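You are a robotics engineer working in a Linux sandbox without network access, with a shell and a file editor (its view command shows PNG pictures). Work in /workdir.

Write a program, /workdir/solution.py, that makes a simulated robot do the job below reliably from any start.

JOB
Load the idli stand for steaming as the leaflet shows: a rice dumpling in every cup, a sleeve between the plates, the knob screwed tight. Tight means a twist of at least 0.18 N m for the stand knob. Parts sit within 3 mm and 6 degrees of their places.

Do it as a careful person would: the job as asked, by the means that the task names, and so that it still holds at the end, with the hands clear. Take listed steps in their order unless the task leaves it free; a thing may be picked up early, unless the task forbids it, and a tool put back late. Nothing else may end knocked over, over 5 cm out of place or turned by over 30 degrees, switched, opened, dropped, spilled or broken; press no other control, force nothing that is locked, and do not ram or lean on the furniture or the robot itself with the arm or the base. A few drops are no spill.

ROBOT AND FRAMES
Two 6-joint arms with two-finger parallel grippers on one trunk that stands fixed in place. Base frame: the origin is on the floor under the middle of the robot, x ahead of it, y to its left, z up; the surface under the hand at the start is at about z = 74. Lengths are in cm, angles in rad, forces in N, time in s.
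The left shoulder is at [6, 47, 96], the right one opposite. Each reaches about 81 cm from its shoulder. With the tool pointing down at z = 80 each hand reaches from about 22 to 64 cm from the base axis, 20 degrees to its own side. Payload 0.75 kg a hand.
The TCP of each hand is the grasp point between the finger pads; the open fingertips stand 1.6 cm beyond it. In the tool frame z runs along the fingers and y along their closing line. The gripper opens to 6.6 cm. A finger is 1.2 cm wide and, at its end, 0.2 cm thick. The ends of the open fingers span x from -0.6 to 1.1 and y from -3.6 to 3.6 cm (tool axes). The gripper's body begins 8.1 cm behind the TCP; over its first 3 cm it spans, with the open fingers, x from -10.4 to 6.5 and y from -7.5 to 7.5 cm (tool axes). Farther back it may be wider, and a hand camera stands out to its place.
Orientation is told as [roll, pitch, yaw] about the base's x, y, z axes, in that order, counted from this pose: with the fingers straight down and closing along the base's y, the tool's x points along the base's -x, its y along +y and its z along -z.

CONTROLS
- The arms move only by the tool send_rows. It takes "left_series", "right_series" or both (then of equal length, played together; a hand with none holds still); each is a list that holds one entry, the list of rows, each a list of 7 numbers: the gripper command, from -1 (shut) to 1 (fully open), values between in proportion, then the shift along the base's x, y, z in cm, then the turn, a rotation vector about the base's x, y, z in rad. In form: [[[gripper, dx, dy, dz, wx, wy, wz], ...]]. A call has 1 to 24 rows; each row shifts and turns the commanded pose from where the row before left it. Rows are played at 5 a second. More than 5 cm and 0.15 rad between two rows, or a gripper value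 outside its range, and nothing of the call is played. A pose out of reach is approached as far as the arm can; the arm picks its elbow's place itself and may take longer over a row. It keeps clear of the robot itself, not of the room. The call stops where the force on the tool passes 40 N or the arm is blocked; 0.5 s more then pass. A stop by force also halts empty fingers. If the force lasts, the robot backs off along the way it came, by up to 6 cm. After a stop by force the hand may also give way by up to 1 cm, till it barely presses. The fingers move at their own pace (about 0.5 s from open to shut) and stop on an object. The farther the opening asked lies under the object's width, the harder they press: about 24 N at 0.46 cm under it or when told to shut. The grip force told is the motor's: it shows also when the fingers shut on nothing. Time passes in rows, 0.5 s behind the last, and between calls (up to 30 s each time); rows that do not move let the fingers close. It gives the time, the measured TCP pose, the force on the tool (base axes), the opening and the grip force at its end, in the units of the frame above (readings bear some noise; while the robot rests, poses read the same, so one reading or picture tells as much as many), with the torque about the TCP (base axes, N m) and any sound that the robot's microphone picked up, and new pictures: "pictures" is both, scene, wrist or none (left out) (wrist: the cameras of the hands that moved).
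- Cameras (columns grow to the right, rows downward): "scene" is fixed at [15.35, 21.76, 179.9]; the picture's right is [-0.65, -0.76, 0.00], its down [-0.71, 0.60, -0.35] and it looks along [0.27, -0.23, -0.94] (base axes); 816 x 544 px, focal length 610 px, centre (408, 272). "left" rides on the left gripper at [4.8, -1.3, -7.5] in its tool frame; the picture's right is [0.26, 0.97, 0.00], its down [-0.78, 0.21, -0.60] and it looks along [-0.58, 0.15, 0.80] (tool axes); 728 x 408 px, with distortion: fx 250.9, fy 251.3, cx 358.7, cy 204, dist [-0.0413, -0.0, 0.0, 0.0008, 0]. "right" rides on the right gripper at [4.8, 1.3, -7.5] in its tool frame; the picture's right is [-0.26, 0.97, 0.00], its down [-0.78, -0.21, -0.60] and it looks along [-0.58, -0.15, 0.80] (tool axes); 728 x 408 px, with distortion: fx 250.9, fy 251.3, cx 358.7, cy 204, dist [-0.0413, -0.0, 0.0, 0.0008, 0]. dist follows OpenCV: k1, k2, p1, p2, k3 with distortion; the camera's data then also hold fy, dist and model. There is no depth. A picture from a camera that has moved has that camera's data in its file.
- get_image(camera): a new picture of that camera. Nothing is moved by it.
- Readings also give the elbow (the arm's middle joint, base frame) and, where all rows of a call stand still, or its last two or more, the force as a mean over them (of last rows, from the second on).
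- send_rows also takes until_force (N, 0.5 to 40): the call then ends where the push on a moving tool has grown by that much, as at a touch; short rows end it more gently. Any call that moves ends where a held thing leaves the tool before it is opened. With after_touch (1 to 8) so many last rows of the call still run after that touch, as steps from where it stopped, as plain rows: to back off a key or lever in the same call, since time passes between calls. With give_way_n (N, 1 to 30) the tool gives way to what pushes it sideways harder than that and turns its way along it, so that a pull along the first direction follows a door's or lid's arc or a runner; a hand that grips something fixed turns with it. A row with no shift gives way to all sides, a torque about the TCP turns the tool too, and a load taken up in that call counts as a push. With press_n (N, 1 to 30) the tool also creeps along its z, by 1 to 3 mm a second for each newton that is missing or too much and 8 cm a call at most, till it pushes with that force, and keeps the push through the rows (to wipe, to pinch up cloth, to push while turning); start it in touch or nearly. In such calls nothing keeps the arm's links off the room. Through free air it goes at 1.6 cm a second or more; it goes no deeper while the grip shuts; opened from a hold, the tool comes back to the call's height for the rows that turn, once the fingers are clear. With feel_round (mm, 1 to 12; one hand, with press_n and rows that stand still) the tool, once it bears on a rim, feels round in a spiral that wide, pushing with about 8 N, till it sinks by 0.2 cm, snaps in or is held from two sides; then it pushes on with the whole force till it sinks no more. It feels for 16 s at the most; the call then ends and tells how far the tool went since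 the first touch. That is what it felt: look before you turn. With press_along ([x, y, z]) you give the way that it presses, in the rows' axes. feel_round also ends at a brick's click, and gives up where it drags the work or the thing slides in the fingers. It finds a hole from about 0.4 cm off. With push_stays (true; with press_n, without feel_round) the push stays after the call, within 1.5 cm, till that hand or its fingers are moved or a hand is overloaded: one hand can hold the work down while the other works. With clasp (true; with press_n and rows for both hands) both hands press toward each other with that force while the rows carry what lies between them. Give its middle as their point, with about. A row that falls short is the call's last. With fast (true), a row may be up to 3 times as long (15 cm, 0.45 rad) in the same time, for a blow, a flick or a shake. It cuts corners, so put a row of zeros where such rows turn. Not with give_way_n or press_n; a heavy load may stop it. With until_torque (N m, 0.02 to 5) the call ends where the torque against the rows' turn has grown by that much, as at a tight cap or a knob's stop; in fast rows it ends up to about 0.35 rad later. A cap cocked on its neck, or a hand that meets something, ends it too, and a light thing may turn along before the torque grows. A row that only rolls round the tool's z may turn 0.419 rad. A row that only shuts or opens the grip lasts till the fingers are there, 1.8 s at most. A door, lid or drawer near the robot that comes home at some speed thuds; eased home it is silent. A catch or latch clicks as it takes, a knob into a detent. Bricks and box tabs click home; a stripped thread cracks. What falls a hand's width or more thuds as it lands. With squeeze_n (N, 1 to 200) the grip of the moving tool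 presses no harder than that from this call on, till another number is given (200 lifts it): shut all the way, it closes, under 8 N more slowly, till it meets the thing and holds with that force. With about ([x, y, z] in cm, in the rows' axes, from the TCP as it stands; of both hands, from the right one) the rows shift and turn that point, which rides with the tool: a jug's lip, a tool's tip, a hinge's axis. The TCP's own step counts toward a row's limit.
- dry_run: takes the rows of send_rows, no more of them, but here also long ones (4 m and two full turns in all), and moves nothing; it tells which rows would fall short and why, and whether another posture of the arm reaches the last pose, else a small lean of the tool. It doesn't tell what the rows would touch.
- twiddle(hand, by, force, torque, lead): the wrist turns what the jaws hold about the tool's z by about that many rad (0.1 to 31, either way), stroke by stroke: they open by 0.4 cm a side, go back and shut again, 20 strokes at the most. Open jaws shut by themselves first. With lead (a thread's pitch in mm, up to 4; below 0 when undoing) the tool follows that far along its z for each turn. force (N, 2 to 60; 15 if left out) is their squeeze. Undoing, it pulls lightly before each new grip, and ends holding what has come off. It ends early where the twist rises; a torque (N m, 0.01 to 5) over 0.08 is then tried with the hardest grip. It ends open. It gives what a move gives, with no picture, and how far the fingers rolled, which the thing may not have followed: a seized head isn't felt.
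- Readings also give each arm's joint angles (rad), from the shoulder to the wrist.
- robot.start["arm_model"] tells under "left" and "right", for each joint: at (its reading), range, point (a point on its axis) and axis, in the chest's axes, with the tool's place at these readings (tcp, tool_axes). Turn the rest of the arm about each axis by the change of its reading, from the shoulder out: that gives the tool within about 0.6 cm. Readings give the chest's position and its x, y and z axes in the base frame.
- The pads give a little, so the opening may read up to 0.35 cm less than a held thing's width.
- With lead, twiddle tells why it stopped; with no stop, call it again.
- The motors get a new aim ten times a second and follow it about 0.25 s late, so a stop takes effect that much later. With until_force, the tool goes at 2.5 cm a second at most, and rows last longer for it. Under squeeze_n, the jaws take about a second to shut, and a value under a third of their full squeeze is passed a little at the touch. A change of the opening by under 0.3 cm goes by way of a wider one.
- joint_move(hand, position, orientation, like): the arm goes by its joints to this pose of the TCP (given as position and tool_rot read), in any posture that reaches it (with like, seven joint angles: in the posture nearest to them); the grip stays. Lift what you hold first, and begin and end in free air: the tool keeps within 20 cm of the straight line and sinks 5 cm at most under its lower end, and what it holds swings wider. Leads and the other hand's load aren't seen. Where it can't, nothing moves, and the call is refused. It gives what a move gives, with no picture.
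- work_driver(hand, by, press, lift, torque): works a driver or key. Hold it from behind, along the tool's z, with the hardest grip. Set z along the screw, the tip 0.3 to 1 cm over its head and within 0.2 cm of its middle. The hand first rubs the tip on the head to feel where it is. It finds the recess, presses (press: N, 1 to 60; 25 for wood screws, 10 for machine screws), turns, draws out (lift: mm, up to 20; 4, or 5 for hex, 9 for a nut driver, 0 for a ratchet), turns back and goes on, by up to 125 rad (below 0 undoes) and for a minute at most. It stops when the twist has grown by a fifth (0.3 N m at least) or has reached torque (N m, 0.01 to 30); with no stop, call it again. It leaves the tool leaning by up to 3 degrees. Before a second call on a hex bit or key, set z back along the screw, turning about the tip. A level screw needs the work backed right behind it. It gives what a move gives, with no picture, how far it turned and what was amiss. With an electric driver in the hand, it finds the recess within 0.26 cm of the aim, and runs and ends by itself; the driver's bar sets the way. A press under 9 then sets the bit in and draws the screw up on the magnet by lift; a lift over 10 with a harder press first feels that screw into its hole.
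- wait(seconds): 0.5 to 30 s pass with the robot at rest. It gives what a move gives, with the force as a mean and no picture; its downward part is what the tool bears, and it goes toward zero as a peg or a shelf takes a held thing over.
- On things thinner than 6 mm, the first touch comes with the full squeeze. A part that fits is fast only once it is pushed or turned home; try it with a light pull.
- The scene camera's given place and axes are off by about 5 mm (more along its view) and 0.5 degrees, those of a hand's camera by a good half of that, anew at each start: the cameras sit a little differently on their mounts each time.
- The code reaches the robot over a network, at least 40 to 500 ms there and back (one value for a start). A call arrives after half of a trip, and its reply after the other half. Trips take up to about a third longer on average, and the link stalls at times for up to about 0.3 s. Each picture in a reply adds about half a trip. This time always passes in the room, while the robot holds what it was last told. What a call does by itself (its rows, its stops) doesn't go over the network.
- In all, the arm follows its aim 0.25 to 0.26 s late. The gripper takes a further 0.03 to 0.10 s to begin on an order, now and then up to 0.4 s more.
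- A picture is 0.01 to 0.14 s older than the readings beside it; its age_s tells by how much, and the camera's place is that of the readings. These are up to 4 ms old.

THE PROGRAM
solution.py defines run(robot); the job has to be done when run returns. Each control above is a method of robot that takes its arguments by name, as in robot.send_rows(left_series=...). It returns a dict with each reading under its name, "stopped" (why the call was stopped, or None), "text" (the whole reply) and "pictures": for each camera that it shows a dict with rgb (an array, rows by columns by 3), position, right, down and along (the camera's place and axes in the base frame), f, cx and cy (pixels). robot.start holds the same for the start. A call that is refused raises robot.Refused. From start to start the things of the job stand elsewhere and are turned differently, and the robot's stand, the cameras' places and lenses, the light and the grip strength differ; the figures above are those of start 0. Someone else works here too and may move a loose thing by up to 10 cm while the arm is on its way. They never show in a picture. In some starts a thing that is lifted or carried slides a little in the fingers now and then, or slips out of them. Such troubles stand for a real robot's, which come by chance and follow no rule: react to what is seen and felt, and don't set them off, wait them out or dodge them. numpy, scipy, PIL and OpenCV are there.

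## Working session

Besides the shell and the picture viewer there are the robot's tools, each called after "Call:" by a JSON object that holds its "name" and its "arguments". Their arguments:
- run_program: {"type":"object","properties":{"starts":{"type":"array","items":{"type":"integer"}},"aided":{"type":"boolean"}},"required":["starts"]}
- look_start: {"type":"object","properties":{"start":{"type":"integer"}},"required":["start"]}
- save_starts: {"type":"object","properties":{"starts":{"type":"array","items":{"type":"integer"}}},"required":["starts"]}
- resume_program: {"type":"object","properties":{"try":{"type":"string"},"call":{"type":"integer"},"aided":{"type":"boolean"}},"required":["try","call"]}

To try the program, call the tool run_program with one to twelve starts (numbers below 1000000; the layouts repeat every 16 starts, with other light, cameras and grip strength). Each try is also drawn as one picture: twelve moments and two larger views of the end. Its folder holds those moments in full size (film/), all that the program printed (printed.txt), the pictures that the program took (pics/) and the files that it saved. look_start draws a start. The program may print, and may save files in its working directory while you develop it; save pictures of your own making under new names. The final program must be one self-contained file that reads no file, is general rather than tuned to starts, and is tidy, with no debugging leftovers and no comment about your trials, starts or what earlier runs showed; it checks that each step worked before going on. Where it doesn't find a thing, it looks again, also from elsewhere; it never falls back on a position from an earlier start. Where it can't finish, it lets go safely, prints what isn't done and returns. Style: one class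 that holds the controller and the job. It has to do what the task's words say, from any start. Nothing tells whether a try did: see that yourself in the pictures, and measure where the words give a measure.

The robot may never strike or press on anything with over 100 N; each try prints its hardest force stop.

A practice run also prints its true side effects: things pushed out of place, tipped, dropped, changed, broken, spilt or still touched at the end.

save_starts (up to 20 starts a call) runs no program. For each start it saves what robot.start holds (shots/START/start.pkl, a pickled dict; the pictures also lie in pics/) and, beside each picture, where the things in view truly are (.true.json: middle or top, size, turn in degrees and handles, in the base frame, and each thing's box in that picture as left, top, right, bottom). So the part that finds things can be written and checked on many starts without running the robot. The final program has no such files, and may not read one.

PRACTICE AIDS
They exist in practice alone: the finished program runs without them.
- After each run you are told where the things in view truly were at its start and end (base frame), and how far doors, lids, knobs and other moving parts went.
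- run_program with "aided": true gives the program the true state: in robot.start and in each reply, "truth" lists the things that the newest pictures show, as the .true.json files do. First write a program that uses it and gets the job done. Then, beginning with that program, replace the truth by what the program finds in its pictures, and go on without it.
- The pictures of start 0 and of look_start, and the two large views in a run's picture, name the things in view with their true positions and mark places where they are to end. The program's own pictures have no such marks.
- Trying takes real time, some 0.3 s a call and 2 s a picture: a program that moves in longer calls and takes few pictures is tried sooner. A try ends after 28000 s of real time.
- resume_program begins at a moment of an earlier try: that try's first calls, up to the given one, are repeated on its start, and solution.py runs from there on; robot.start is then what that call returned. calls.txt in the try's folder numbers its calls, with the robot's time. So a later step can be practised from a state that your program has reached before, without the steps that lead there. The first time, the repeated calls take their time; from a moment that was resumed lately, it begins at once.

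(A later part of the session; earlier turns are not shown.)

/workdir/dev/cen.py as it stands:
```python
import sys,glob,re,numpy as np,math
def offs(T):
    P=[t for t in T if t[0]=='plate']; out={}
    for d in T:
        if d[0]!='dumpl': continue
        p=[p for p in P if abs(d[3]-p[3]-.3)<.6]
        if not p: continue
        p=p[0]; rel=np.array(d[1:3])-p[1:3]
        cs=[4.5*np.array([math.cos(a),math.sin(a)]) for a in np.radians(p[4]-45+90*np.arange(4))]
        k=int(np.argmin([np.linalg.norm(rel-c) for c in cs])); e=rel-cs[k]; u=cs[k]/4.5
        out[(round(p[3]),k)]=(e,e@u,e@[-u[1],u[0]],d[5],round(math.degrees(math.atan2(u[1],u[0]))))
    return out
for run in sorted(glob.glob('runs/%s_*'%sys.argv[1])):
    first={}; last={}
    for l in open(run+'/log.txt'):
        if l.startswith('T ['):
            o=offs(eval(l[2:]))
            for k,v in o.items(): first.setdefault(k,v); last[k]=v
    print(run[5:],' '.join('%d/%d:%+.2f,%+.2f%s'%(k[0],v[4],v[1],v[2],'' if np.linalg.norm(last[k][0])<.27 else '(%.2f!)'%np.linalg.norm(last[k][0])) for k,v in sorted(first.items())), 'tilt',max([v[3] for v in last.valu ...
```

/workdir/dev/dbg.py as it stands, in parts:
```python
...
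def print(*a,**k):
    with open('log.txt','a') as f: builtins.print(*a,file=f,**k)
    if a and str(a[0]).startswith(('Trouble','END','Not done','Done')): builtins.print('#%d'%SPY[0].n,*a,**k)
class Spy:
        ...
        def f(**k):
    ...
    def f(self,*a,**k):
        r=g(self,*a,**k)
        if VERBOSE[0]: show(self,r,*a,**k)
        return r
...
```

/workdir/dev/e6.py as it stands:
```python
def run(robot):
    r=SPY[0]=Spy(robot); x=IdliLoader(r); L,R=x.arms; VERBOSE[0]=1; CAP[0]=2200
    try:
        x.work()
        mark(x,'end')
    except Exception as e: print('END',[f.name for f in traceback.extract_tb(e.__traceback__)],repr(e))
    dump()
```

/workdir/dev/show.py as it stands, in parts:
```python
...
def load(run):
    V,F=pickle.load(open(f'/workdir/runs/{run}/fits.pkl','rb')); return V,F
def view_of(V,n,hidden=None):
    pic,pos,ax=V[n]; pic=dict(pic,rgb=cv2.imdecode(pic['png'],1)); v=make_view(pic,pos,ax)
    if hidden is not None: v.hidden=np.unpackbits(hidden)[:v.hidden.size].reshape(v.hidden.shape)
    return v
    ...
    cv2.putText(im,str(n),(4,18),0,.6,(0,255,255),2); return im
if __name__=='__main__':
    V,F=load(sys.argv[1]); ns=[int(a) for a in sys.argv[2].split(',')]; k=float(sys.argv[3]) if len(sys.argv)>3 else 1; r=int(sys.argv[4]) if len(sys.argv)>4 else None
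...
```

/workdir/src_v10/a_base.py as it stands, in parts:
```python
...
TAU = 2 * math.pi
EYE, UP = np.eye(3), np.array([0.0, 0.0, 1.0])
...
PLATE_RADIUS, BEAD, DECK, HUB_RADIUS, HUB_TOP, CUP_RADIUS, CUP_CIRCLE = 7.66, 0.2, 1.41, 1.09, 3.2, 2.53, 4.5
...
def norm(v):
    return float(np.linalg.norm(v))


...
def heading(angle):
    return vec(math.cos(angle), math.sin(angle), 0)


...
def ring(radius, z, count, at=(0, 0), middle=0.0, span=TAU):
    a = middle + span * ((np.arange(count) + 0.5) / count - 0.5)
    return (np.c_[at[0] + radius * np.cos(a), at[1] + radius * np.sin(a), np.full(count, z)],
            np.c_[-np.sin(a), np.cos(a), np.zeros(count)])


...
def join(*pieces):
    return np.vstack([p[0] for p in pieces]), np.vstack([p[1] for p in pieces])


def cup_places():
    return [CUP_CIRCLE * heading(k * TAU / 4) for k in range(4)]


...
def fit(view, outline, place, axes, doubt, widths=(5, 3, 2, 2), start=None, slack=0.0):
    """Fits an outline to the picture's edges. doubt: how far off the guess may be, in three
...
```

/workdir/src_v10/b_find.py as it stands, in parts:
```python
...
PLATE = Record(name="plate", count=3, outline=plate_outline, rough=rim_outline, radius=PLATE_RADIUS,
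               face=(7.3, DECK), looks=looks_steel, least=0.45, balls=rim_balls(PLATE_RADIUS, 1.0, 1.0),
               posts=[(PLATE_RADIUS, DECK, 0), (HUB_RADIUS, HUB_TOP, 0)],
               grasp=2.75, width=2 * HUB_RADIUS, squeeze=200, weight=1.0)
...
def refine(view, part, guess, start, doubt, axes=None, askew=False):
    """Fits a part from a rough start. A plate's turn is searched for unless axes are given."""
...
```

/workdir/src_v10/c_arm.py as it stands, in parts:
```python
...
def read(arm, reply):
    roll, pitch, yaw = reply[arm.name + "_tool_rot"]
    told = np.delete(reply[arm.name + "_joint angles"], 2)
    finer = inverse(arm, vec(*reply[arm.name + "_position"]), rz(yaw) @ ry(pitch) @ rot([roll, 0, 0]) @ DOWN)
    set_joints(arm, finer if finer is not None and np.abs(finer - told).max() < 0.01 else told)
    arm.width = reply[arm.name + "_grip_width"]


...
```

Call:
{"name": "run_program", "arguments": {"starts": [1056,1031,1023,1085,1060,1090,1062,1006,1013,1072,1033,1052], "aided": true}}

```text
start 1056: the program ran to its end; ended at 1409 s after 735 calls; force stops 0; side effects: none; picture: runs/037_start1056/film.png
truly, at the start (base frame, cm): idli stand middle [52.9, 3.6, 82.2], turned 20.0 degrees; idli plate middle [48.5, 42.5, 76.5], turned 90.0 degrees; rice dumpling middle [42.7, -15.4, 76.6], turned 96.0 degrees; rice dumpling middle [43.6, -21.7, 76.6], turned 146.0 degrees; rice dumpling middle [44.0, -28.1, 76.6], turned -164.0 degrees; rice dumpling middle [44.9, -34.5, 76.6], turned -114.0 degrees; spacer sleeve middle [63.8, -14.6, 75.8], turned 96.0 degrees; idli plate middle [48.5, 25.5, 76.5], turned 107.0 degrees; rice dumpling middle [49.1, -15.0, 76.6], turned 116.0 degrees; rice dumpling middle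 [50.1, -21.4, 76.6], turned 166.0 degrees; rice dumpling middle [50.5, -27.8, 76.6], turned -144.0 degrees; rice dumpling middle [51.4, -34.1, 76.6], turned -94.0 degrees; spacer sleeve middle [64.0, -20.4, 75.8], turned 64.0 degrees; idli plate middle [62.7, 34.0, 76.5], turned 124.0 degrees; rice dumpling middle [55.6, -14.7, 76.6], turned 136.0 degrees; rice dumpling middle [56.6, -21.0, 76.6], turned -174.0 degrees
truly, at the end (base frame, cm): idli stand middle [31.0, -3.0, 82.2], turned 12.0 degrees; idli plate middle [31.1, -3.0, 77.4], turned 62.0 degrees; rice dumpling middle [26.9, -4.4, 87.7], turned 107.0 degrees; rice dumpling middle [32.4, -7.5, 87.7], turned 119.0 degrees; rice dumpling middle [29.8, 1.2, 87.7], turned 178.0 degrees; rice dumpling middle [35.4, -1.7, 87.7], turned -159.0 degrees; idli plate middle [31.0, -3.1, 82.4], turned 107.0 degrees; rice dumpling middle [28.9, -7.0, 82.7], turned 140.0 degrees; idli plate middle [31.1, -3.0, 87.4], turned 62.0 degrees; rice dumpling middle [26.8, -4.3, 77.7], turned 79.0 degrees; rice dumpling middle [32.4, -7.3, 77.7], turned -143.0 degrees; stand knob middle [31.0, -3.0, 90.6], turned 128.0 degrees; dumpling board middle [54.2, -24.2, 74.4], turned -84.0 degrees; plate board middle [55.5, 34.0, 74.4], turned -90.0 degrees
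#735 Done: the stand is loaded and its knob is tight.

start 1031: the program ran to its end; ended at 1025 s after 649 calls; force stops 0; side effects: none; picture: runs/037_start1031/film.png
truly, at the start (base frame, cm): idli stand middle [60.0, 5.9, 82.2], turned -106.0 degrees; idli plate middle [48.5, 42.5, 76.5], turned 90.0 degrees; rice dumpling middle [43.5, -10.3, 76.6], turned 94.0 degrees; rice dumpling middle [44.2, -16.7, 76.6], turned 144.0 degrees; rice dumpling middle [44.4, -23.1, 76.6], turned -166.0 degrees; rice dumpling middle [45.1, -29.4, 76.6], turned -116.0 degrees; spacer sleeve middle [64.6, -10.3, 75.8], turned 94.0 degrees; idli plate middle [48.5, 25.5, 76.5], turned 107.0 degrees; rice dumpling middle [50.0, -10.2, 76.6], turned 114.0 degrees; rice dumpling middle [50.7, -16.5, 76.6], turned 164.0 degrees; rice dumpling middle [50.9, -22.9, 76.6], turned -146.0 degrees; rice dumpling middle [51.6, -29.3, 76.6], turned -96.0 degrees; spacer sleeve middle [63.4, -17.7, 75.8], turned -82.0 degrees; idli plate middle [62.7, 34.0, 76.5], turned 124.0 degrees; rice dumpling middle [56.5, -10.0, 76.6], turned 134.0 degrees; rice dumpling middle [57.2, -16.4, 76.6], turned -176.0 degrees
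truly, at the end (base frame, cm): idli stand middle [31.7, -3.0, 82.2], turned -140.0 degrees; idli plate middle [31.7, -3.0, 77.4], turned 57.0 degrees; rice dumpling middle [27.3, -3.8, 87.7], turned 61.0 degrees; rice dumpling middle [32.6, -7.4, 87.7], turned 165.0 degrees; rice dumpling middle [30.5, 1.4, 87.7], turned 179.0 degrees; rice dumpling middle [35.9, -2.1, 87.7], turned -26.0 degrees; idli plate middle [31.6, -2.9, 82.4], turned 102.0 degrees; rice dumpling middle [29.1, -6.7, 82.7], turned 127.0 degrees; rice dumpling middle [35.4, -5.4, 82.7], turned -65.0 degrees; idli plate middle [31.6, -3.0, 87.4], turned 58.0 degrees; rice dumpling middle [27.3, -3.6, 77.7], turned 65.0 degrees; rice dumpling middle [32.6, -7.4, 77.7], turned -155.0 degrees; stand knob middle [31.7, -3.0, 90.6], turned 97.0 degrees; dumpling board middle [54.7, -19.5, 74.4], turned -86.0 degrees; plate board middle [55.5, 34.0, 74.4], turned -90.0 degrees
#649 Done: the stand is loaded and its knob is tight.

start 1023: the program ran to its end; ended at 1370 s after 723 calls; force stops 0; side effects: none; picture: runs/037_start1023/film.png
truly, at the start (base frame, cm): idli stand middle [55.5, 6.8, 82.2], turned -84.0 degrees; idli plate middle [48.5, 42.5, 76.5], turned 90.0 degrees; rice dumpling middle [43.8, -11.6, 76.6], turned 93.0 degrees; rice dumpling middle [44.5, -18.0, 76.6], turned 143.0 degrees; rice dumpling middle [44.6, -24.4, 76.6], turned -167.0 degrees; rice dumpling middle [45.3, -30.8, 76.6], turned -117.0 degrees; spacer sleeve middle [65.0, -11.8, 75.8], turned 93.0 degrees; idli plate middle [48.5, 25.5, 76.5], turned 107.0 degrees; rice dumpling middle [50.3, -11.5, 76.6], turned 113.0 degrees; rice dumpling middle [51.0, -17.9, 76.6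], turned 163.0 degrees; rice dumpling middle [51.1, -24.3, 76.6], turned -147.0 degrees; rice dumpling middle [51.8, -30.7, 76.6], turned -97.0 degrees; spacer sleeve middle [65.4, -18.7, 75.8], turned 93.0 degrees; idli plate middle [62.7, 34.0, 76.5], turned 124.0 degrees; rice dumpling middle [57.7, -9.8, 76.6], turned -36.0 degrees; rice dumpling middle [57.5, -17.8, 76.6], turned -177.0 degrees
truly, at the end (base frame, cm): idli stand middle [30.8, -2.9, 82.2], turned -100.0 degrees; idli plate middle [30.8, -3.0, 77.4], turned 62.0 degrees; rice dumpling middle [26.4, -4.2, 87.7], turned 75.0 degrees; rice dumpling middle [32.1, -7.1, 87.6], turned 172.0 degrees; rice dumpling middle [29.5, 1.4, 87.7], turned -159.0 degrees; rice dumpling middle [35.0, -1.8, 87.7], turned -152.0 degrees; idli plate middle [30.8, -3.0, 82.4], turned 107.0 degrees; rice dumpling middle [28.6, -6.9, 82.7], turned 136.0 degrees; rice dumpling middle [34.6, -5.1, 82.7], turned -68.0 degrees; idli plate middle [30.8, -3.0, 87.4], turned 61.0 degrees; rice dumpling middle [26.5, -4.2, 77.7], turned 13.0 degrees; rice dumpling middle [32.0, -7.3, 77.7], turned -148.0 degrees; stand knob middle [30.8, -2.9, 90.6], turned 87.0 degrees; dumpling board middle [55.0, -20.9, 74.4], turned -87.0 degrees; plate board middle [55.5, 34.0, 74.4], turned -90.0 degrees
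#723 Done: the stand is loaded and its knob is tight.

start 1085: the program ran to its end; ended at 1283 s after 661 calls; force stops 0; side effects: none; picture: runs/037_start1085/film.png
truly, at the start (base frame, cm): idli stand middle [55.8, 5.5, 82.2], turned -87.0 degrees; idli plate middle [47.9, 40.7, 76.5], turned 92.0 degrees; rice dumpling middle [44.5, -12.1, 76.6], turned 89.0 degrees; rice dumpling middle [44.6, -18.5, 76.6], turned 139.0 degrees; rice dumpling middle [44.2, -24.9, 76.6], turned -171.0 degrees; rice dumpling middle [44.3, -31.3, 76.6], turned -121.0 degrees; spacer sleeve middle [67.1, -12.4, 75.8], turned 157.0 degrees; idli plate middle [48.6, 23.7, 76.5], turned 109.0 degrees; rice dumpling middle [51.0, -12.5, 76.6], turned 109.0 degrees; rice dumpling middle [51.1, -18.9, 76.6], turned 159.0 degrees; rice dumpling middle [50.6, -25.3, 76.6], turned -151.0 degrees; rice dumpling middle [50.8, -31.7, 76.6], turned -101.0 degrees; spacer sleeve middle [65.2, -19.5, 75.8], turned -81.0 degrees; idli plate middle [62.4, 32.8, 76.5], turned 126.0 degrees; rice dumpling middle [57.4, -13.0, 76.6], turned 129.0 degrees; rice dumpling middle [57.6, -19.4, 76.6], turned 179.0 degrees
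truly, at the end (base frame, cm): idli stand middle [31.4, -3.1, 82.2], turned -108.0 degrees; idli plate middle [31.4, -3.2, 77.4], turned 54.0 degrees; rice dumpling middle [30.7, 1.4, 87.7], turned 93.0 degrees; rice dumpling middle [35.8, -2.4, 87.7], turned 143.0 degrees; rice dumpling middle [26.9, -3.8, 87.6], turned -79.0 degrees; rice dumpling middle [32.1, -7.6, 87.7], turned -10.0 degrees; idli plate middle [31.4, -3.1, 82.4], turned 100.0 degrees; rice dumpling middle [35.0, -5.8, 82.7], turned -179.0 degrees; rice dumpling middle [28.8, -6.8, 82.7], turned -123.0 degrees; idli plate middle [31.3, -3.1, 87.4], turned 55.0 degrees; rice dumpling middle [27.0, -3.9, 77.7], turned 174.0 degrees; rice dumpling middle [32.1, -7.6, 77.7], turned -47.0 degrees; stand knob middle [31.4, -3.1, 90.6], turned 89.0 degrees; dumpling board middle [54.8, -22.2, 74.4], turned -91.0 degrees; plate board middle [55.2, 32.5, 74.4], turned -88.0 degrees
#661 Done: the stand is loaded and its knob is tight.

start 1060: the program ran to its end; ended at 1335 s after 760 calls; force stops 0; side effects: none; picture: runs/037_start1060/film.png
truly, at the start (base frame, cm): idli stand middle [53.1, 6.3, 82.2], turned -90.0 degrees; idli plate middle [48.5, 42.5, 76.5], turned 90.0 degrees; rice dumpling middle [43.5, -9.5, 76.6], turned 91.0 degrees; rice dumpling middle [43.9, -15.9, 76.6], turned 141.0 degrees; rice dumpling middle [43.7, -22.3, 76.6], turned -169.0 degrees; rice dumpling middle [44.2, -28.7, 76.6], turned -119.0 degrees; spacer sleeve middle [63.9, -8.7, 75.8], turned 133.0 degrees; idli plate middle [48.5, 25.5, 76.5], turned 107.0 degrees; rice dumpling middle [50.0, -9.7, 76.6], turned 111.0 degrees; rice dumpling middle [50.4, -16.1, 76.6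], turned 161.0 degrees; rice dumpling middle [50.2, -22.5, 76.6], turned -149.0 degrees; rice dumpling middle [50.7, -28.9, 76.6], turned -99.0 degrees; spacer sleeve middle [64.8, -17.6, 75.8], turned 91.0 degrees; idli plate middle [62.7, 34.0, 76.5], turned 124.0 degrees; rice dumpling middle [56.5, -9.9, 76.6], turned 131.0 degrees; rice dumpling middle [56.9, -16.3, 76.6], turned -179.0 degrees
truly, at the end (base frame, cm): idli stand middle [30.7, -2.0, 82.2], turned -102.0 degrees; idli plate middle [30.7, -2.0, 77.4], turned 61.0 degrees; rice dumpling middle [31.9, -6.2, 87.7], turned 67.0 degrees; rice dumpling middle [35.1, -0.6, 87.7], turned 149.0 degrees; rice dumpling middle [29.4, 2.3, 87.7], turned -118.0 degrees; rice dumpling middle [28.4, -5.9, 82.7], turned -23.0 degrees; idli plate middle [30.6, -2.0, 82.4], turned 106.0 degrees; rice dumpling middle [34.6, -4.1, 82.7], turned 179.0 degrees; rice dumpling middle [26.7, 0.2, 82.7], turned -162.0 degrees; rice dumpling middle [26.4, -3.3, 77.7], turned -147.0 degrees; idli plate middle [30.7, -2.0, 87.4], turned 61.0 degrees; rice dumpling middle [31.9, -6.2, 77.7], turned 151.0 degrees; rice dumpling middle [26.4, -3.1, 87.7], turned -107.0 degrees; stand knob middle [30.7, -2.0, 90.6], turned 126.0 degrees; dumpling board middle [54.3, -19.2, 74.4], turned -89.0 degrees; plate board middle [55.5, 34.0, 74.4], turned -90.0 degrees
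#129 Trouble: the dumpling is not where it was.
#435 Trouble: the right arm was stopped.
#760 Done: the stand is loaded and its knob is tight.

start 1090: the program ran to its end; ended at 1339 s after 814 calls; force stops 0; side effects: none; picture: runs/037_start1090/film.png
truly, at the start (base frame, cm): idli stand middle [54.6, 6.6, 82.2], turned -108.0 degrees; idli plate middle [48.5, 42.5, 76.5], turned 90.0 degrees; rice dumpling middle [43.4, -9.5, 76.6], turned 86.0 degrees; rice dumpling middle [43.3, -16.0, 76.6], turned 136.0 degrees; rice dumpling middle [42.6, -22.3, 76.6], turned -174.0 degrees; rice dumpling middle [42.5, -28.7, 76.6], turned -124.0 degrees; spacer sleeve middle [64.4, -12.3, 75.8], turned 86.0 degrees; idli plate middle [48.5, 25.5, 76.5], turned 107.0 degrees; rice dumpling middle [49.9, -10.3, 76.6], turned 106.0 degrees; rice dumpling middle [49.8, -16.7, 76.6], turned 156.0 degrees; rice dumpling middle [49.1, -23.0, 76.6], turned -154.0 degrees; rice dumpling middle [49.0, -29.4, 76.6], turned -104.0 degrees; spacer sleeve middle [63.9, -17.8, 75.8], turned 12.0 degrees; idli plate middle [62.7, 34.0, 76.5], turned 124.0 degrees; rice dumpling middle [56.4, -11.0, 76.6], turned 126.0 degrees; rice dumpling middle [56.3, -17.4, 76.6], turned 176.0 degrees
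truly, at the end (base frame, cm): idli stand middle [31.1, -2.6, 82.2], turned -118.0 degrees; idli plate middle [31.1, -2.6, 77.4], turned 60.0 degrees; rice dumpling middle [35.4, -1.4, 87.7], turned 43.0 degrees; rice dumpling middle [29.9, 1.6, 87.7], turned 171.0 degrees; rice dumpling middle [32.4, -7.0, 87.7], turned -81.0 degrees; rice dumpling middle [26.8, -3.8, 87.7], turned -21.0 degrees; idli plate middle [31.0, -2.6, 82.4], turned 106.0 degrees; rice dumpling middle [28.9, -6.5, 82.7], turned -65.0 degrees; idli plate middle [31.1, -2.6, 87.4], turned 61.0 degrees; rice dumpling middle [32.2, -6.8, 77.7], turned -117.0 degrees; rice dumpling middle [26.8, -3.7, 77.7], turned -130.0 degrees; stand knob middle [31.1, -2.6, 90.6], turned 87.0 degrees; dumpling board middle [53.4, -20.1, 74.4], turned -94.0 degrees; plate board middle [55.5, 34.0, 74.4], turned -90.0 degrees
#354 Trouble: the dumpling is not where it was.
#814 Done: the stand is loaded and its knob is tight.

start 1062: the program ran to its end; ended at 1285 s after 769 calls; force stops 0; side effects: none; picture: runs/037_start1062/film.png
truly, at the start (base frame, cm): idli stand middle [52.5, 11.4, 82.2], turned -85.0 degrees; idli plate middle [48.5, 47.5, 76.5], turned 90.0 degrees; rice dumpling middle [42.7, -4.7, 76.6], turned -173.0 degrees; rice dumpling middle [44.0, -11.1, 76.6], turned 139.0 degrees; rice dumpling middle [43.5, -17.5, 76.6], turned -171.0 degrees; rice dumpling middle [43.7, -23.9, 76.6], turned -121.0 degrees; spacer sleeve middle [64.9, -6.5, 75.8], turned 89.0 degrees; idli plate middle [48.5, 30.5, 76.5], turned 107.0 degrees; rice dumpling middle [50.3, -5.2, 76.6], turned 109.0 degrees; rice dumpling middle [50.5, -11.6, 76.6], turned 159.0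 degrees; rice dumpling middle [50.0, -18.0, 76.6], turned -151.0 degrees; rice dumpling middle [50.2, -24.4, 76.6], turned -101.0 degrees; spacer sleeve middle [64.7, -13.5, 75.8], turned 89.0 degrees; idli plate middle [62.7, 39.0, 76.5], turned 124.0 degrees; rice dumpling middle [56.8, -5.6, 76.6], turned 129.0 degrees; rice dumpling middle [57.0, -12.0, 76.6], turned 179.0 degrees
truly, at the end (base frame, cm): idli stand middle [30.6, -2.4, 82.2], turned -103.0 degrees; idli plate middle [30.6, -2.4, 77.4], turned 60.0 degrees; rice dumpling middle [31.8, -6.6, 87.7], turned 130.0 degrees; rice dumpling middle [35.0, -1.2, 87.7], turned 113.0 degrees; rice dumpling middle [26.3, -3.6, 87.7], turned -155.0 degrees; rice dumpling middle [29.4, 2.0, 87.7], turned -79.0 degrees; idli plate middle [30.5, -2.4, 82.4], turned 105.0 degrees; rice dumpling middle [26.8, -0.3, 82.7], turned 81.0 degrees; rice dumpling middle [28.3, -6.4, 82.7], turned -124.0 degrees; rice dumpling middle [34.5, -4.6, 82.7], turned -22.0 degrees; idli plate middle [30.6, -2.3, 87.4], turned 60.0 degrees; rice dumpling middle [31.7, -6.5, 77.7], turned -106.0 degrees; rice dumpling middle [26.2, -3.6, 77.7], turned -130.0 degrees; stand knob middle [30.6, -2.4, 90.6], turned -139.0 degrees; dumpling board middle [54.2, -14.8, 74.4], turned -91.0 degrees
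#136 Trouble: the right arm was stopped.
#769 Done: the stand is loaded and its knob is tight.

start 1006: the program ran to its end; ended at 1338 s after 757 calls; force stops 0; side effects: none; picture: runs/037_start1006/film.png
truly, at the start (base frame, cm): idli stand middle [54.0, 12.0, 82.2], turned 19.0 degrees; idli plate middle [48.5, 52.5, 76.5], turned 90.0 degrees; rice dumpling middle [44.0, -3.7, 76.6], turned 90.0 degrees; rice dumpling middle [44.3, -10.1, 76.6], turned 140.0 degrees; rice dumpling middle [44.0, -16.5, 76.6], turned -170.0 degrees; rice dumpling middle [44.4, -22.9, 76.6], turned -120.0 degrees; spacer sleeve middle [65.1, -5.0, 75.8], turned 90.0 degrees; idli plate middle [48.5, 35.5, 76.5], turned 107.0 degrees; rice dumpling middle [50.5, -4.0, 76.6], turned 110.0 degrees; rice dumpling middle [50.8, -10.4, 76.6], turned 160.0 degrees; rice dumpling middle [50.5, -16.8, 76.6], turned -150.0 degrees; rice dumpling middle [50.9, -23.2, 76.6], turned -100.0 degrees; spacer sleeve middle [65.1, -12.0, 75.8], turned 90.0 degrees; idli plate middle [62.7, 44.0, 76.5], turned 124.0 degrees; rice dumpling middle [57.0, -4.2, 76.6], turned 130.0 degrees; rice dumpling middle [57.3, -10.6, 76.6], turned -180.0 degrees
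truly, at the end (base frame, cm): idli stand middle [31.0, -2.2, 82.2], turned 3.0 degrees; idli plate middle [31.0, -2.2, 77.4], turned 59.0 degrees; rice dumpling middle [32.1, -6.6, 87.7], turned 31.0 degrees; rice dumpling middle [29.9, 2.0, 87.7], turned 124.0 degrees; rice dumpling middle [35.4, -1.2, 87.7], turned -163.0 degrees; rice dumpling middle [28.7, -6.1, 82.7], turned -153.0 degrees; idli plate middle [31.0, -2.2, 82.4], turned 104.0 degrees; rice dumpling middle [34.8, -4.6, 82.7], turned 174.0 degrees; rice dumpling middle [26.7, -3.3, 77.7], turned -155.0 degrees; idli plate middle [31.0, -2.3, 87.4], turned 59.0 degrees; rice dumpling middle [32.0, -6.5, 77.7], turned -139.0 degrees; rice dumpling middle [26.6, -3.4, 87.7], turned -96.0 degrees; stand knob middle [31.0, -2.2, 90.6], turned -86.0 degrees; dumpling board middle [54.6, -13.5, 74.4], turned -90.0 degrees
#440 Trouble: the dumpling is not where it was.
#757 Done: the stand is loaded and its knob is tight.

start 1013: the program ran to its end; ended at 1383 s after 854 calls; force stops 0; side effects: none; picture: runs/037_start1013/film.png
truly, at the start (base frame, cm): idli stand middle [55.1, 14.2, 82.2], turned -66.0 degrees; idli plate middle [48.5, 52.5, 76.5], turned 90.0 degrees; rice dumpling middle [43.3, -1.4, 76.6], turned 89.0 degrees; rice dumpling middle [43.5, -7.8, 76.6], turned 139.0 degrees; rice dumpling middle [43.1, -14.2, 76.6], turned -171.0 degrees; rice dumpling middle [43.2, -20.6, 76.6], turned -121.0 degrees; spacer sleeve middle [64.3, -3.2, 75.8], turned 89.0 degrees; idli plate middle [48.5, 35.5, 76.5], turned 107.0 degrees; rice dumpling middle [49.8, -1.8, 76.6], turned 109.0 degrees; rice dumpling middle [50.0, -8.2, 76.6], turned 159.0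 degrees; rice dumpling middle [49.6, -14.6, 76.6], turned -151.0 degrees; rice dumpling middle [49.7, -21.0, 76.6], turned -101.0 degrees; spacer sleeve middle [64.2, -10.2, 75.8], turned 89.0 degrees; idli plate middle [62.7, 44.0, 76.5], turned 124.0 degrees; rice dumpling middle [56.3, -2.3, 76.6], turned 129.0 degrees; rice dumpling middle [56.5, -8.7, 76.6], turned 179.0 degrees
truly, at the end (base frame, cm): idli stand middle [30.8, -3.3, 82.2], turned -87.0 degrees; idli plate middle [30.9, -3.3, 77.4], turned 57.0 degrees; rice dumpling middle [29.8, 1.1, 87.7], turned 62.0 degrees; rice dumpling middle [35.2, -2.3, 87.7], turned 76.0 degrees; rice dumpling middle [26.3, -4.3, 87.7], turned -163.0 degrees; rice dumpling middle [31.7, -7.6, 87.7], turned -95.0 degrees; idli plate middle [30.8, -3.3, 82.4], turned 102.0 degrees; rice dumpling middle [34.5, -5.8, 82.7], turned 174.0 degrees; rice dumpling middle [28.3, -7.1, 82.7], turned -133.0 degrees; idli plate middle [30.8, -3.3, 87.4], turned 58.0 degrees; rice dumpling middle [26.5, -4.1, 77.7], turned -178.0 degrees; rice dumpling middle [31.6, -7.6, 77.7], turned -113.0 degrees; stand knob middle [30.8, -3.3, 90.6], turned 173.0 degrees; dumpling board middle [53.7, -11.5, 74.4], turned -91.0 degrees
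#854 Done: the stand is loaded and its knob is tight.

start 1072: the program ran to its end; ended at 1350 s after 729 calls; force stops 0; side effects: none; picture: runs/037_start1072/film.png
truly, at the start (base frame, cm): idli stand middle [52.9, 3.6, 82.2], turned 20.0 degrees; idli plate middle [48.5, 42.5, 76.5], turned 90.0 degrees; rice dumpling middle [42.7, -15.4, 76.6], turned 96.0 degrees; rice dumpling middle [43.6, -21.7, 76.6], turned 146.0 degrees; rice dumpling middle [44.0, -28.1, 76.6], turned -164.0 degrees; rice dumpling middle [44.9, -34.5, 76.6], turned -114.0 degrees; spacer sleeve middle [63.8, -14.6, 75.8], turned 96.0 degrees; idli plate middle [48.5, 25.5, 76.5], turned 107.0 degrees; rice dumpling middle [49.2, -15.0, 76.6], turned 116.0 degrees; rice dumpling middle [50.1, -21.4, 76.6], turned 166.0 degrees; rice dumpling middle [50.5, -27.8, 76.6], turned -144.0 degrees; rice dumpling middle [51.4, -34.1, 76.6], turned -94.0 degrees; spacer sleeve middle [64.0, -20.3, 75.8], turned 64.0 degrees; idli plate middle [62.7, 34.0, 76.5], turned 124.0 degrees; rice dumpling middle [55.7, -14.7, 76.6], turned 136.0 degrees; rice dumpling middle [56.6, -21.0, 76.6], turned -174.0 degrees
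truly, at the end (base frame, cm): idli stand middle [31.2, -2.2, 82.2], turned 10.0 degrees; idli plate middle [31.2, -2.3, 77.4], turned 61.0 degrees; rice dumpling middle [32.5, -6.7, 87.7], turned 121.0 degrees; rice dumpling middle [30.0, 2.0, 87.7], turned 125.0 degrees; rice dumpling middle [35.5, -1.0, 87.7], turned 143.0 degrees; rice dumpling middle [28.9, -6.2, 82.7], turned -146.0 degrees; idli plate middle [31.1, -2.3, 82.4], turned 106.0 degrees; rice dumpling middle [35.0, -4.4, 82.7], turned -165.0 degrees; rice dumpling middle [26.9, -3.5, 77.7], turned 179.0 degrees; idli plate middle [31.2, -2.3, 87.4], turned 61.0 degrees; rice dumpling middle [32.4, -6.4, 77.7], turned 160.0 degrees; rice dumpling middle [26.8, -3.5, 87.7], turned -141.0 degrees; stand knob middle [31.2, -2.2, 90.6], turned 122.0 degrees; dumpling board middle [54.2, -24.2, 74.4], turned -84.0 degrees; plate board middle [55.5, 34.0, 74.4], turned -90.0 degrees
#129 Trouble: the dumpling is not where it was.
#729 Done: the stand is loaded and its knob is tight.

start 1033: the program ran to its end; ended at 1359 s after 746 calls; force stops 0; side effects: none; picture: runs/037_start1033/film.png
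truly, at the start (base frame, cm): idli stand middle [53.2, 7.1, 82.2], turned -76.0 degrees; idli plate middle [48.5, 42.5, 76.5], turned 90.0 degrees; rice dumpling middle [44.2, -9.1, 76.6], turned 88.0 degrees; rice dumpling middle [44.2, -15.5, 76.6], turned 138.0 degrees; rice dumpling middle [43.7, -21.9, 76.6], turned -172.0 degrees; rice dumpling middle [43.7, -28.3, 76.6], turned -122.0 degrees; spacer sleeve middle [65.2, -11.3, 75.8], turned 88.0 degrees; idli plate middle [48.5, 25.5, 76.5], turned 107.0 degrees; rice dumpling middle [50.7, -9.6, 76.6], turned 108.0 degrees; rice dumpling middle [50.7, -16.0, 76.6], turned 158.0 degrees; rice dumpling middle [50.2, -22.4, 76.6], turned -152.0 degrees; rice dumpling middle [50.2, -28.8, 76.6], turned -102.0 degrees; spacer sleeve middle [64.9, -18.3, 75.8], turned 88.0 degrees; idli plate middle [62.7, 34.0, 76.5], turned 124.0 degrees; rice dumpling middle [57.2, -10.2, 76.6], turned 128.0 degrees; rice dumpling middle [57.2, -16.6, 76.6], turned 178.0 degrees
truly, at the end (base frame, cm): idli stand middle [30.1, -2.9, 82.2], turned -86.0 degrees; idli plate middle [30.1, -3.0, 77.4], turned 63.0 degrees; rice dumpling middle [28.7, 1.5, 87.7], turned 73.0 degrees; rice dumpling middle [34.4, -1.5, 87.7], turned 148.0 degrees; rice dumpling middle [31.5, -7.0, 87.7], turned 155.0 degrees; rice dumpling middle [25.9, -4.1, 87.6], turned -168.0 degrees; idli plate middle [30.1, -2.9, 82.4], turned 108.0 degrees; rice dumpling middle [34.1, -4.9, 82.7], turned -76.0 degrees; rice dumpling middle [27.9, -6.8, 82.7], turned -62.0 degrees; idli plate middle [30.1, -2.8, 87.4], turned 62.0 degrees; rice dumpling middle [26.0, -4.3, 77.7], turned 174.0 degrees; rice dumpling middle [31.4, -7.1, 77.7], turned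 -45.0 degrees; stand knob middle [30.1, -2.9, 90.6], turned -85.0 degrees; dumpling board middle [54.4, -19.4, 74.4], turned -92.0 degrees; plate board middle [55.5, 34.0, 74.4], turned -90.0 degrees
#449 Trouble: the right arm was stopped.
#746 Done: the stand is loaded and its knob is tight.

start 1052: the program ran to its end; ended at 1417 s after 714 calls; force stops 0; side effects: none; picture: runs/037_start1052/film.png
truly, at the start (base frame, cm): idli stand middle [53.8, 3.8, 82.2], turned 87.0 degrees; idli plate middle [48.5, 42.5, 76.5], turned 90.0 degrees; rice dumpling middle [44.4, -9.9, 76.6], turned 89.0 degrees; rice dumpling middle [44.6, -16.3, 76.6], turned 139.0 degrees; rice dumpling middle [44.2, -22.6, 76.6], turned -171.0 degrees; rice dumpling middle [44.4, -29.1, 76.6], turned -121.0 degrees; spacer sleeve middle [65.4, -11.6, 75.8], turned 89.0 degrees; idli plate middle [48.5, 25.5, 76.5], turned 107.0 degrees; rice dumpling middle [50.9, -10.2, 76.6], turned 109.0 degrees; rice dumpling middle [51.1, -16.7, 76.6], turned 159.0 degrees; rice dumpling middle [50.7, -23.0, 76.6], turned -151.0 degrees; rice dumpling middle [50.9, -29.5, 76.6], turned -101.0 degrees; spacer sleeve middle [65.3, -18.6, 75.8], turned 89.0 degrees; idli plate middle [62.7, 34.0, 76.5], turned 124.0 degrees; rice dumpling middle [57.3, -10.6, 76.6], turned 129.0 degrees; rice dumpling middle [57.6, -17.1, 76.6], turned 179.0 degrees
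truly, at the end (base frame, cm): idli stand middle [30.6, -2.1, 82.2], turned 69.0 degrees; idli plate middle [30.6, -2.2, 77.4], turned 55.0 degrees; rice dumpling middle [31.5, -6.4, 87.7], turned 62.0 degrees; rice dumpling middle [35.1, -1.1, 87.7], turned 144.0 degrees; rice dumpling middle [26.3, -2.8, 87.7], turned -154.0 degrees; rice dumpling middle [29.7, 2.4, 87.7], turned -77.0 degrees; idli plate middle [30.7, -2.1, 82.4], turned 100.0 degrees; rice dumpling middle [34.3, -4.7, 82.7], turned 171.0 degrees; rice dumpling middle [28.1, -5.8, 82.7], turned -124.0 degrees; idli plate middle [30.6, -2.1, 87.4], turned 56.0 degrees; rice dumpling middle [31.4, -6.6, 77.7], turned -151.0 degrees; rice dumpling middle [26.1, -2.9, 77.7], turned 172.0 degrees; stand knob middle [30.6, -2.1, 90.6], turned -111.0 degrees; dumpling board middle [54.8, -19.9, 74.4], turned -91.0 degrees; plate board middle [55.5, 34.0, 74.4], turned -90.0 degrees
#714 Done: the stand is loaded and its knob is tight.
```

```bash
cd /workdir; python3 dev/cen.py 037 | grep -o "^037_start[0-9]*\|[^ ]*!)\|tilt.*" | tr '\n' ' '; echo; python3 dev/cen5.py 037 | head -7; for r in runs/031_* runs/037_*; do echo "$r miss=$(grep -c 'PUSHED False' $r/log.txt) ctr=$(grep -c '== .*centre_d' $r/log.txt) turn=$(grep -c '== .*turn_plate' $r/log.txt) pose=$(grep -c '  pose #' $r/log.txt) search=$(grep -c searched $r/log.txt) aside=$(grep -c 'set aside' $r/log.txt) cal=$(grep -m1 '^==' $r/log.txt | cut -d' ' -f2) M=$(grep 'roll #' $r/log.txt | tail -4 | sed 's/.* M \([-0-9.]*\) .*/\1/' | tr '\n' ' ') heard=$(grep -o 'heard: [a-z ,]*' $r/log.txt | sort | uniq -c | tr '\n' ' ')"; done
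```

```text
037_start1006 tilt 0 037_start1013 tilt 0 037_start1023 tilt 0 037_start1031 77/-164:-0.20,+0.12(0.34!) tilt 0 037_start1033 tilt 0 037_start1052 tilt 0 037_start1056 tilt 0 037_start1060 tilt 0 037_start1062 tilt 0 037_start1072 tilt 0 037_start1085 tilt 0 037_start1090 tilt 0 
282 err mean [-0.00152482  0.03691489] sd [0.05587614 0.06447321]
0 0.1 156 true mean 0.08 max 0.23 0
0.1 0.15 63 true mean 0.11 max 0.24 0
0.15 0.17 22 true mean 0.15 max 0.29 1
0.17 0.2 23 true mean 0.21 max 0.35 5
0.2 0.25 13 true mean 0.19 max 0.31 2
0.25 1 5 true mean 0.29 max 0.36 3
runs/031_start73 miss=0 ctr=0 turn=0 pose=1 search=2 aside=1 cal=#28 M=0.05 0.07 0.12 0.39  heard=
runs/031_start83 miss=0 ctr=0 turn=0 pose=5 search=4 aside=3 cal=#28 M=0.04 0.1 0.29 0.39  heard=
runs/031_start84 miss=0 ctr=2 turn=0 pose=13 search=7 aside=2 cal=#28 M=0.15 0.14 0.27 0.34  heard=      2 heard: thud 
runs/031_start85 miss=0 ctr=6 turn=0 pose=0 search=1 aside=1 cal=#28 M=0.17 0.17 0.26 0.35  heard=
runs/031_start86 miss=2 ctr=2 turn=0 pose=2 search=1 aside=2 cal=#28 M=0.11 0.26 0.29 0.41  heard=
runs/031_start87 miss=0 ctr=0 turn=0 pose=0 search=2 aside=1 cal=#28 M=0.03 0.04 0.1 0.36  heard=
runs/031_start88 miss=0 ctr=1 turn=0 pose=4 search=3 aside=2 cal=#28 M=0.13 0.18 0.25 0.35  heard=
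runs/031_start89 miss=2 ctr=2 turn=0 pose=1 search=1 aside=1 cal=#28 M=0.04 0.05 0.1 0.34  heard=
runs/031_start90 miss=0 ctr=4 turn=0 pose=0 search=1 aside=1 cal=#28 M=0.13 0.19 0.25 0.3  heard=
runs/031_start91 miss=0 ctr=6 turn=0 pose=0 search=2 aside=1 cal=#28 M=0.01 0.08 0.11 0.32  heard=
runs/031_start92 miss=0 ctr=4 turn=0 pose=0 search=2 aside=1 cal=#28 M=0.16 0.14 0.25 0.37  heard=
runs/031_start93 miss=0 ctr=2 turn=0 pose=5 search=5 aside=3 cal=#28 M=0.06 0.13 0.16 0.3  heard=
runs/037_start1006 miss=0 ctr=3 turn=0 pose=2 search=2 aside=2 cal=#28 M=0.1 0.15 0.23 0.3  heard=
runs/037_start1013 miss=2 ctr=8 turn=0 pose=0 search=1 aside=1 cal=#28 M=0.09 0.27 0.2 0.3  heard=
runs/037_start1023 miss=0 ctr=4 turn=0 pose=0 search=1 aside=1 cal=#28 M=0.08 0.25 0.26 0.41  heard=
runs/037_start1031 miss=0 ctr=2 turn=0 pose=0 search=1 aside=1 cal=#28 M=0.02 0.06 0.12 0.31  heard=
runs/037_start1033 miss=2 ctr=0 turn=0 pose=2 search=2 aside=2 cal=#28 M=0.15 0.21 0.27 0.38  heard=
runs/037_start1052 miss=0 ctr=3 turn=0 pose=0 search=2 aside=1 cal=#28 M=0.05 0.02 0.12 0.31  heard=
runs/037_start1056 miss=2 ctr=1 turn=0 pose=0 search=4 aside=1 cal=#28 M=0.15 0.16 0.26 0.31  heard=
runs/037_start1060 miss=0 ctr=3 turn=0 pose=3 search=1 aside=2 cal=#28 M=0.15 0.16 0.18 0.31  heard=      1 heard: thud 
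runs/037_start1062 miss=0 ctr=5 turn=0 pose=1 search=1 aside=1 cal=#28 M=0.13 0.2 0.28 0.37  heard=
runs/037_start1072 miss=0 ctr=3 turn=0 pose=2 search=1 aside=2 cal=#28 M=0.04 0.12 0.24 0.32  heard=
runs/037_start1085 miss=0 ctr=1 turn=0 pose=0 search=1 aside=1 cal=#28 M=0.03 0.09 0.28 0.41  heard=
runs/037_start1090 miss=1 ctr=6 turn=0 pose=1 search=2 aside=1 cal=#28 M=0.11 0.23 0.24 0.35  heard=
```

```bash
cd /workdir && grep "gauged" runs/037_start1031/log.txt | head -3 | cut -c1-250; grep "^T \[" runs/037_start1031/log.txt | python3 -c "
import sys,re
for i,l in enumerate(sys.stdin):
    T=eval(l[2:]); print([t[1:5] for t in T if t[0]=='plate' and t[3]<78],[t[1:4] for t in T if t[0].startswith('dump') and t[3]<78 and t[1]<28.5 and t[2]<0])
" | uniq -c; for s in 1013 1056; do grep -B7 -A1 "PUSHED False" runs/037_start$s/log.txt | grep "PUSH #\|rod\|==" | cut -c1-200; done
```

```text
   gauged #155 [([0.07, -0.13], None), ([0.11, -0.1], None), ([0.02, -0.11], [-0.04, 0.03], 0, True), ([0.2, -0.17], [0.23, -0.06], 0, True)]
   gauged #172 [([0.07, -0.12], None), ([0.11, -0.12], None), ([0.06, -0.11], [-0.04, 0.03], 0, True), ([-0.06, 0.18], [-0.07, 0.34], 0, True)]
   gauged #188 [([0.07, -0.14], None), ([0.12, -0.1], None), ([0.04, -0.12], [0.01, 0.08], 0, True), ([-0.03, 0.15], [-0.02, 0.29], 0, True)]
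      1 [] []
      4 [(31.6, -2.4, 77.4, 61.0)] []
      1 [(31.6, -2.4, 77.4, 61.0)] [(27.5, -3.7, 77.7)]
      1 [(31.6, -2.4, 77.4, 61.0)] [(27.2, -3.3, 77.7)]
      1 [(31.6, -2.4, 77.4, 63.0)] [(27.3, -3.5, 77.7)]
      6 [(31.6, -2.0, 77.4, 64.0)] [(27.3, -3.2, 77.7)]
      7 [(31.6, -2.1, 77.4, 64.0)] [(27.3, -3.2, 77.7)]
      1 [(31.7, -3.0, 77.4, 57.0)] [(27.3, -3.6, 77.7)]
    #484 rod [30.91 -2.8  90.3 ] ('d', [-0.01, 0.02, 0.0], 'q 0.64 seen 0.00', [0.0, 0.0, 0.0])
    #487 rod [30.91 -2.8  90.3 ] ('d', [0.12, 0.0, 0.0], 'q 0.64 seen 0.00', [0.0, 0.0, 0.0])
   PUSH #490 plate 0.6:[0.07 0.04 0.  ][array([ 0. , -0.1])] -1.0:[ 0.02 -0.17  0.65][array([ 0. , -0.2])]
    #498 rod [30.91 -2.8  90.3 ] ('d', [0.01, -0.02, 0.0], 'q 0.63 seen 0.00', [0.0, 0.0, 0.0])
    #501 rod [30.91 -2.8  90.3 ] ('d', [0.15, 0.01, 0.0], 'q 0.64 seen 0.00', [0.0, 0.0, 0.0])
   PUSH #505 plate 0.6:[-0.03  0.08  0.  ][array([-0.1, -0.2])] -1.0:[ 0.08 -0.09  0.58][array([ 0. , -0.3])] -1.8:[ 0.05 -0.07  0.15] -3.2:[ 0.12 -0.21  1.13]
    #389 rod [31.16 -2.24 90.3 ] ('d', [-0.03, 0.07, 0.0], 'q 0.61 seen 0.00', [0.0, 0.0, 0.0])
    #392 rod [31.16 -2.24 90.3 ] ('d', [0.1, 0.0, 0.0], 'q 0.63 seen 0.00', [0.0, 0.0, 0.0])
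   PUSH #397 plate 0.6:[ 0.05 -0.02 -0.11][array([ 0.2, -0.1])] -1.0:[-0.   -0.27  0.92][array([ 0.1, -0.2])]
    #404 rod [31.16 -2.24 90.3 ] ('d', [-0.03, 0.07, 0.0], 'q 0.61 seen 0.00', [0.0, 0.0, 0.0])
    #407 rod [31.16 -2.24 90.3 ] ('d', [0.1, 0.0, 0.0], 'q 0.63 seen 0.00', [0.0, 0.0, 0.0])
   PUSH #412 plate 0.6:[-0.04 -0.07 -0.05][array([ 0. , -0.2])] -1.0:[-0.02 -0.02  0.82][array([ 0. , -0.1])]
```

```bash
cd /workdir && grep -n "^def plate_outline" -B8 -A16 src/a_base.py; cd dev && cat > g15.py <<'E'
from show import *
from multiprocessing import Pool
def one(run):
    L=open('/workdir/runs/'+run+'/log.txt').read().split('\n'); V,F=load(run); out=[]
    for l in L:
        if not l.startswith('   gauged'): continue
        n=int(l.split()[1][1:]); d=[g for g in eval(l[l.index('['):]) if g[1] is not None]
        P=[f for f in F if f[0]==n and f[1]=='plate' and f[3]]
        if len(d)<2 or not P: continue
        e=np.mean([np.subtract(g[1],g[0]) for g in d],0); p=max(P,key=lambda f:f[3][2]); v=view_of(V,n,p[4]); place,axes=p[3][:2]
        G=[u2.refine(v,PLATE,p[2],place+r*heading(j*TAU/6)+z*UP,[1.5,1.5,.5,.01,.01,.1],axes) for j in range(6) for r in (.17,) for z in (0,)]
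        g=max(G,key=lambda g:g.quality)
        def cups(eye): return join(*[(lambda r:(r[0]+c,r[1]))(ring(CUP_RADIUS,DECK,40)) for c in cup_places()])
        c=u2.fit(v,cups,place,axes,[.5,.5,.3,.005,.005,.05],(3,2,2))
        w=u2.fit(v,plate_outline,place,axes,[.5,.5,.3,.002,.002,.05],(3,2,2))
        out.append((run[9:],n,round(place[2]),e,p[3][2],(g.place-place)[:2]*(g.quality>p[3][2]),g.quality,(c.place-place)[:2],c.quality,(w.place-place)[:2]))
    return out
if __name__=='__main__':
    runs=[r.split('/')[-2] for r in sorted(glob.glob('/workdir/runs/03[17]*/fits.pkl'))]
    with Pool(2) as P: R=sum(P.map(one,runs),[])
    E=np.array([r[3] for r in R]); print(len(R),'mean',E.mean(0),'rms',np.sqrt((E**2).mean(0)))
    for k,name in ((5,'polish'),(7,'cups'),(9,'flat')):
        D=E+np.array([r[k] for r in R]); print(name,D.mean(0),np.sqrt((D**2).mean(0)))
    for r in sorted(R,key=lambda r:-norm(r[3]))[:14]: print(*r[:4],'q %.2f'%r[4],r[5],'%.2f'%r[6],r[7],'%.2f'%r[8])
E
python3 g15.py; python3 show.py 037_start1031 155 3 330
```

```text
194-def rim_outline(eye):
195-    """The outer edge of a plate's rolled rim."""
196-    points, tangents = ring(PLATE_RADIUS - BEAD, DECK - 0.04, 96)
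197-    out = np.cross(tangents, points - eye)
198-    out *= np.sign((out * points)[:, :2].sum(1, keepdims=True)) / np.linalg.norm(out, axis=1, keepdims=True)
199-    return points + BEAD * out, tangents
200-
201-
202:def plate_outline(eye):
203-    inner_rim = [ring(PLATE_RADIUS - BEAD + 0.02, DECK, 64)] if norm(eye) < 16 else []
204-    return join(rim_outline(eye), *inner_rim, ring(HUB_RADIUS - 0.04, HUB_TOP, 24),
205-                *[ring(CUP_RADIUS, DECK, 28, cup) for cup in cup_places()])
206-
207-
208-def dumpling_outline(eye):
209-    size = vec(DUMPLING_RADIUS, DUMPLING_RADIUS, DUMPLING_HALF)
210-    e = (eye - DUMPLING_MIDDLE * UP) / size
211-    far = max(norm(e), 1.01)
212-    e = e / norm(e)
213-    u = np.cross(e, vec(0.31, 0.53, 0.11))
214-    u /= norm(u)
215-    v = np.cross(e, u)
216-    t = np.arange(40)[:, None] * TAU / 40
217-    edge = e / far + math.sqrt(1 - far ** -2) * (u * np.cos(t) + v * np.sin(t))
218-    return edge * size + DUMPLING_MIDDLE * UP, (v * np.cos(t) - u * np.sin(t)) * size
167 mean [-0.01  0.04] rms [0.04 0.07]
polish [-0.01  0.04] [0.04 0.07]
cups [-0.01  0.03] [0.04 0.05]
flat [-0.01  0.04] [0.04 0.07]
1052 197 75 [-0.14  0.15] q 0.85 [0. 0.] 0.85 [ 0.04 -0.03] 0.94
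1052 162 75 [-0.12  0.17] q 0.87 [ 0. -0.] 0.88 [ 0.04 -0.05] 0.96
1052 180 75 [-0.13  0.15] q 0.86 [0. 0.] 0.88 [ 0.04 -0.03] 0.96
1031 188 76 [-0.01  0.17] q 0.84 [ 0. -0.] 0.86 [ 0.03 -0.04] 0.96
1072 214 75 [-0.01  0.17] q 0.92 [ 0. -0.] 0.93 [ 0.01 -0.05] 0.98
1072 231 76 [-0.04  0.16] q 0.92 [0. 0.] 0.93 [ 0.01 -0.04] 0.98
89 162 75 [-0.11  0.11] q 0.91 [ 0. -0.] 0.91 [ 0.01 -0.03] 0.98
1072 199 75 [-0.01  0.16] q 0.93 [0. 0.] 0.95 [ 0.02 -0.04] 0.98
1031 172 76 [-0.06  0.15] q 0.84 [-0. -0.] 0.87 [ 0.02 -0.03] 0.96
1023 168 75 [-0.04  0.15] q 0.90 [0. 0.] 0.90 [ 0.02 -0.03] 0.96
89 180 75 [-0.09  0.12] q 0.90 [-0.  0.] 0.90 [ 0.01 -0.02] 0.97
1062 256 75 [-0.14  0.07] q 0.93 [-0. -0.] 0.93 [ 0.03 -0.03] 0.98
85 220 76 [-0.1  0.1] q 0.91 [-0.    0.01] 0.92 [ 0.01 -0.02] 0.98
93 169 76 [-0.13  0.07] q 0.92 [-0.  0.] 0.91 [ 0.02 -0.03] 0.97
```

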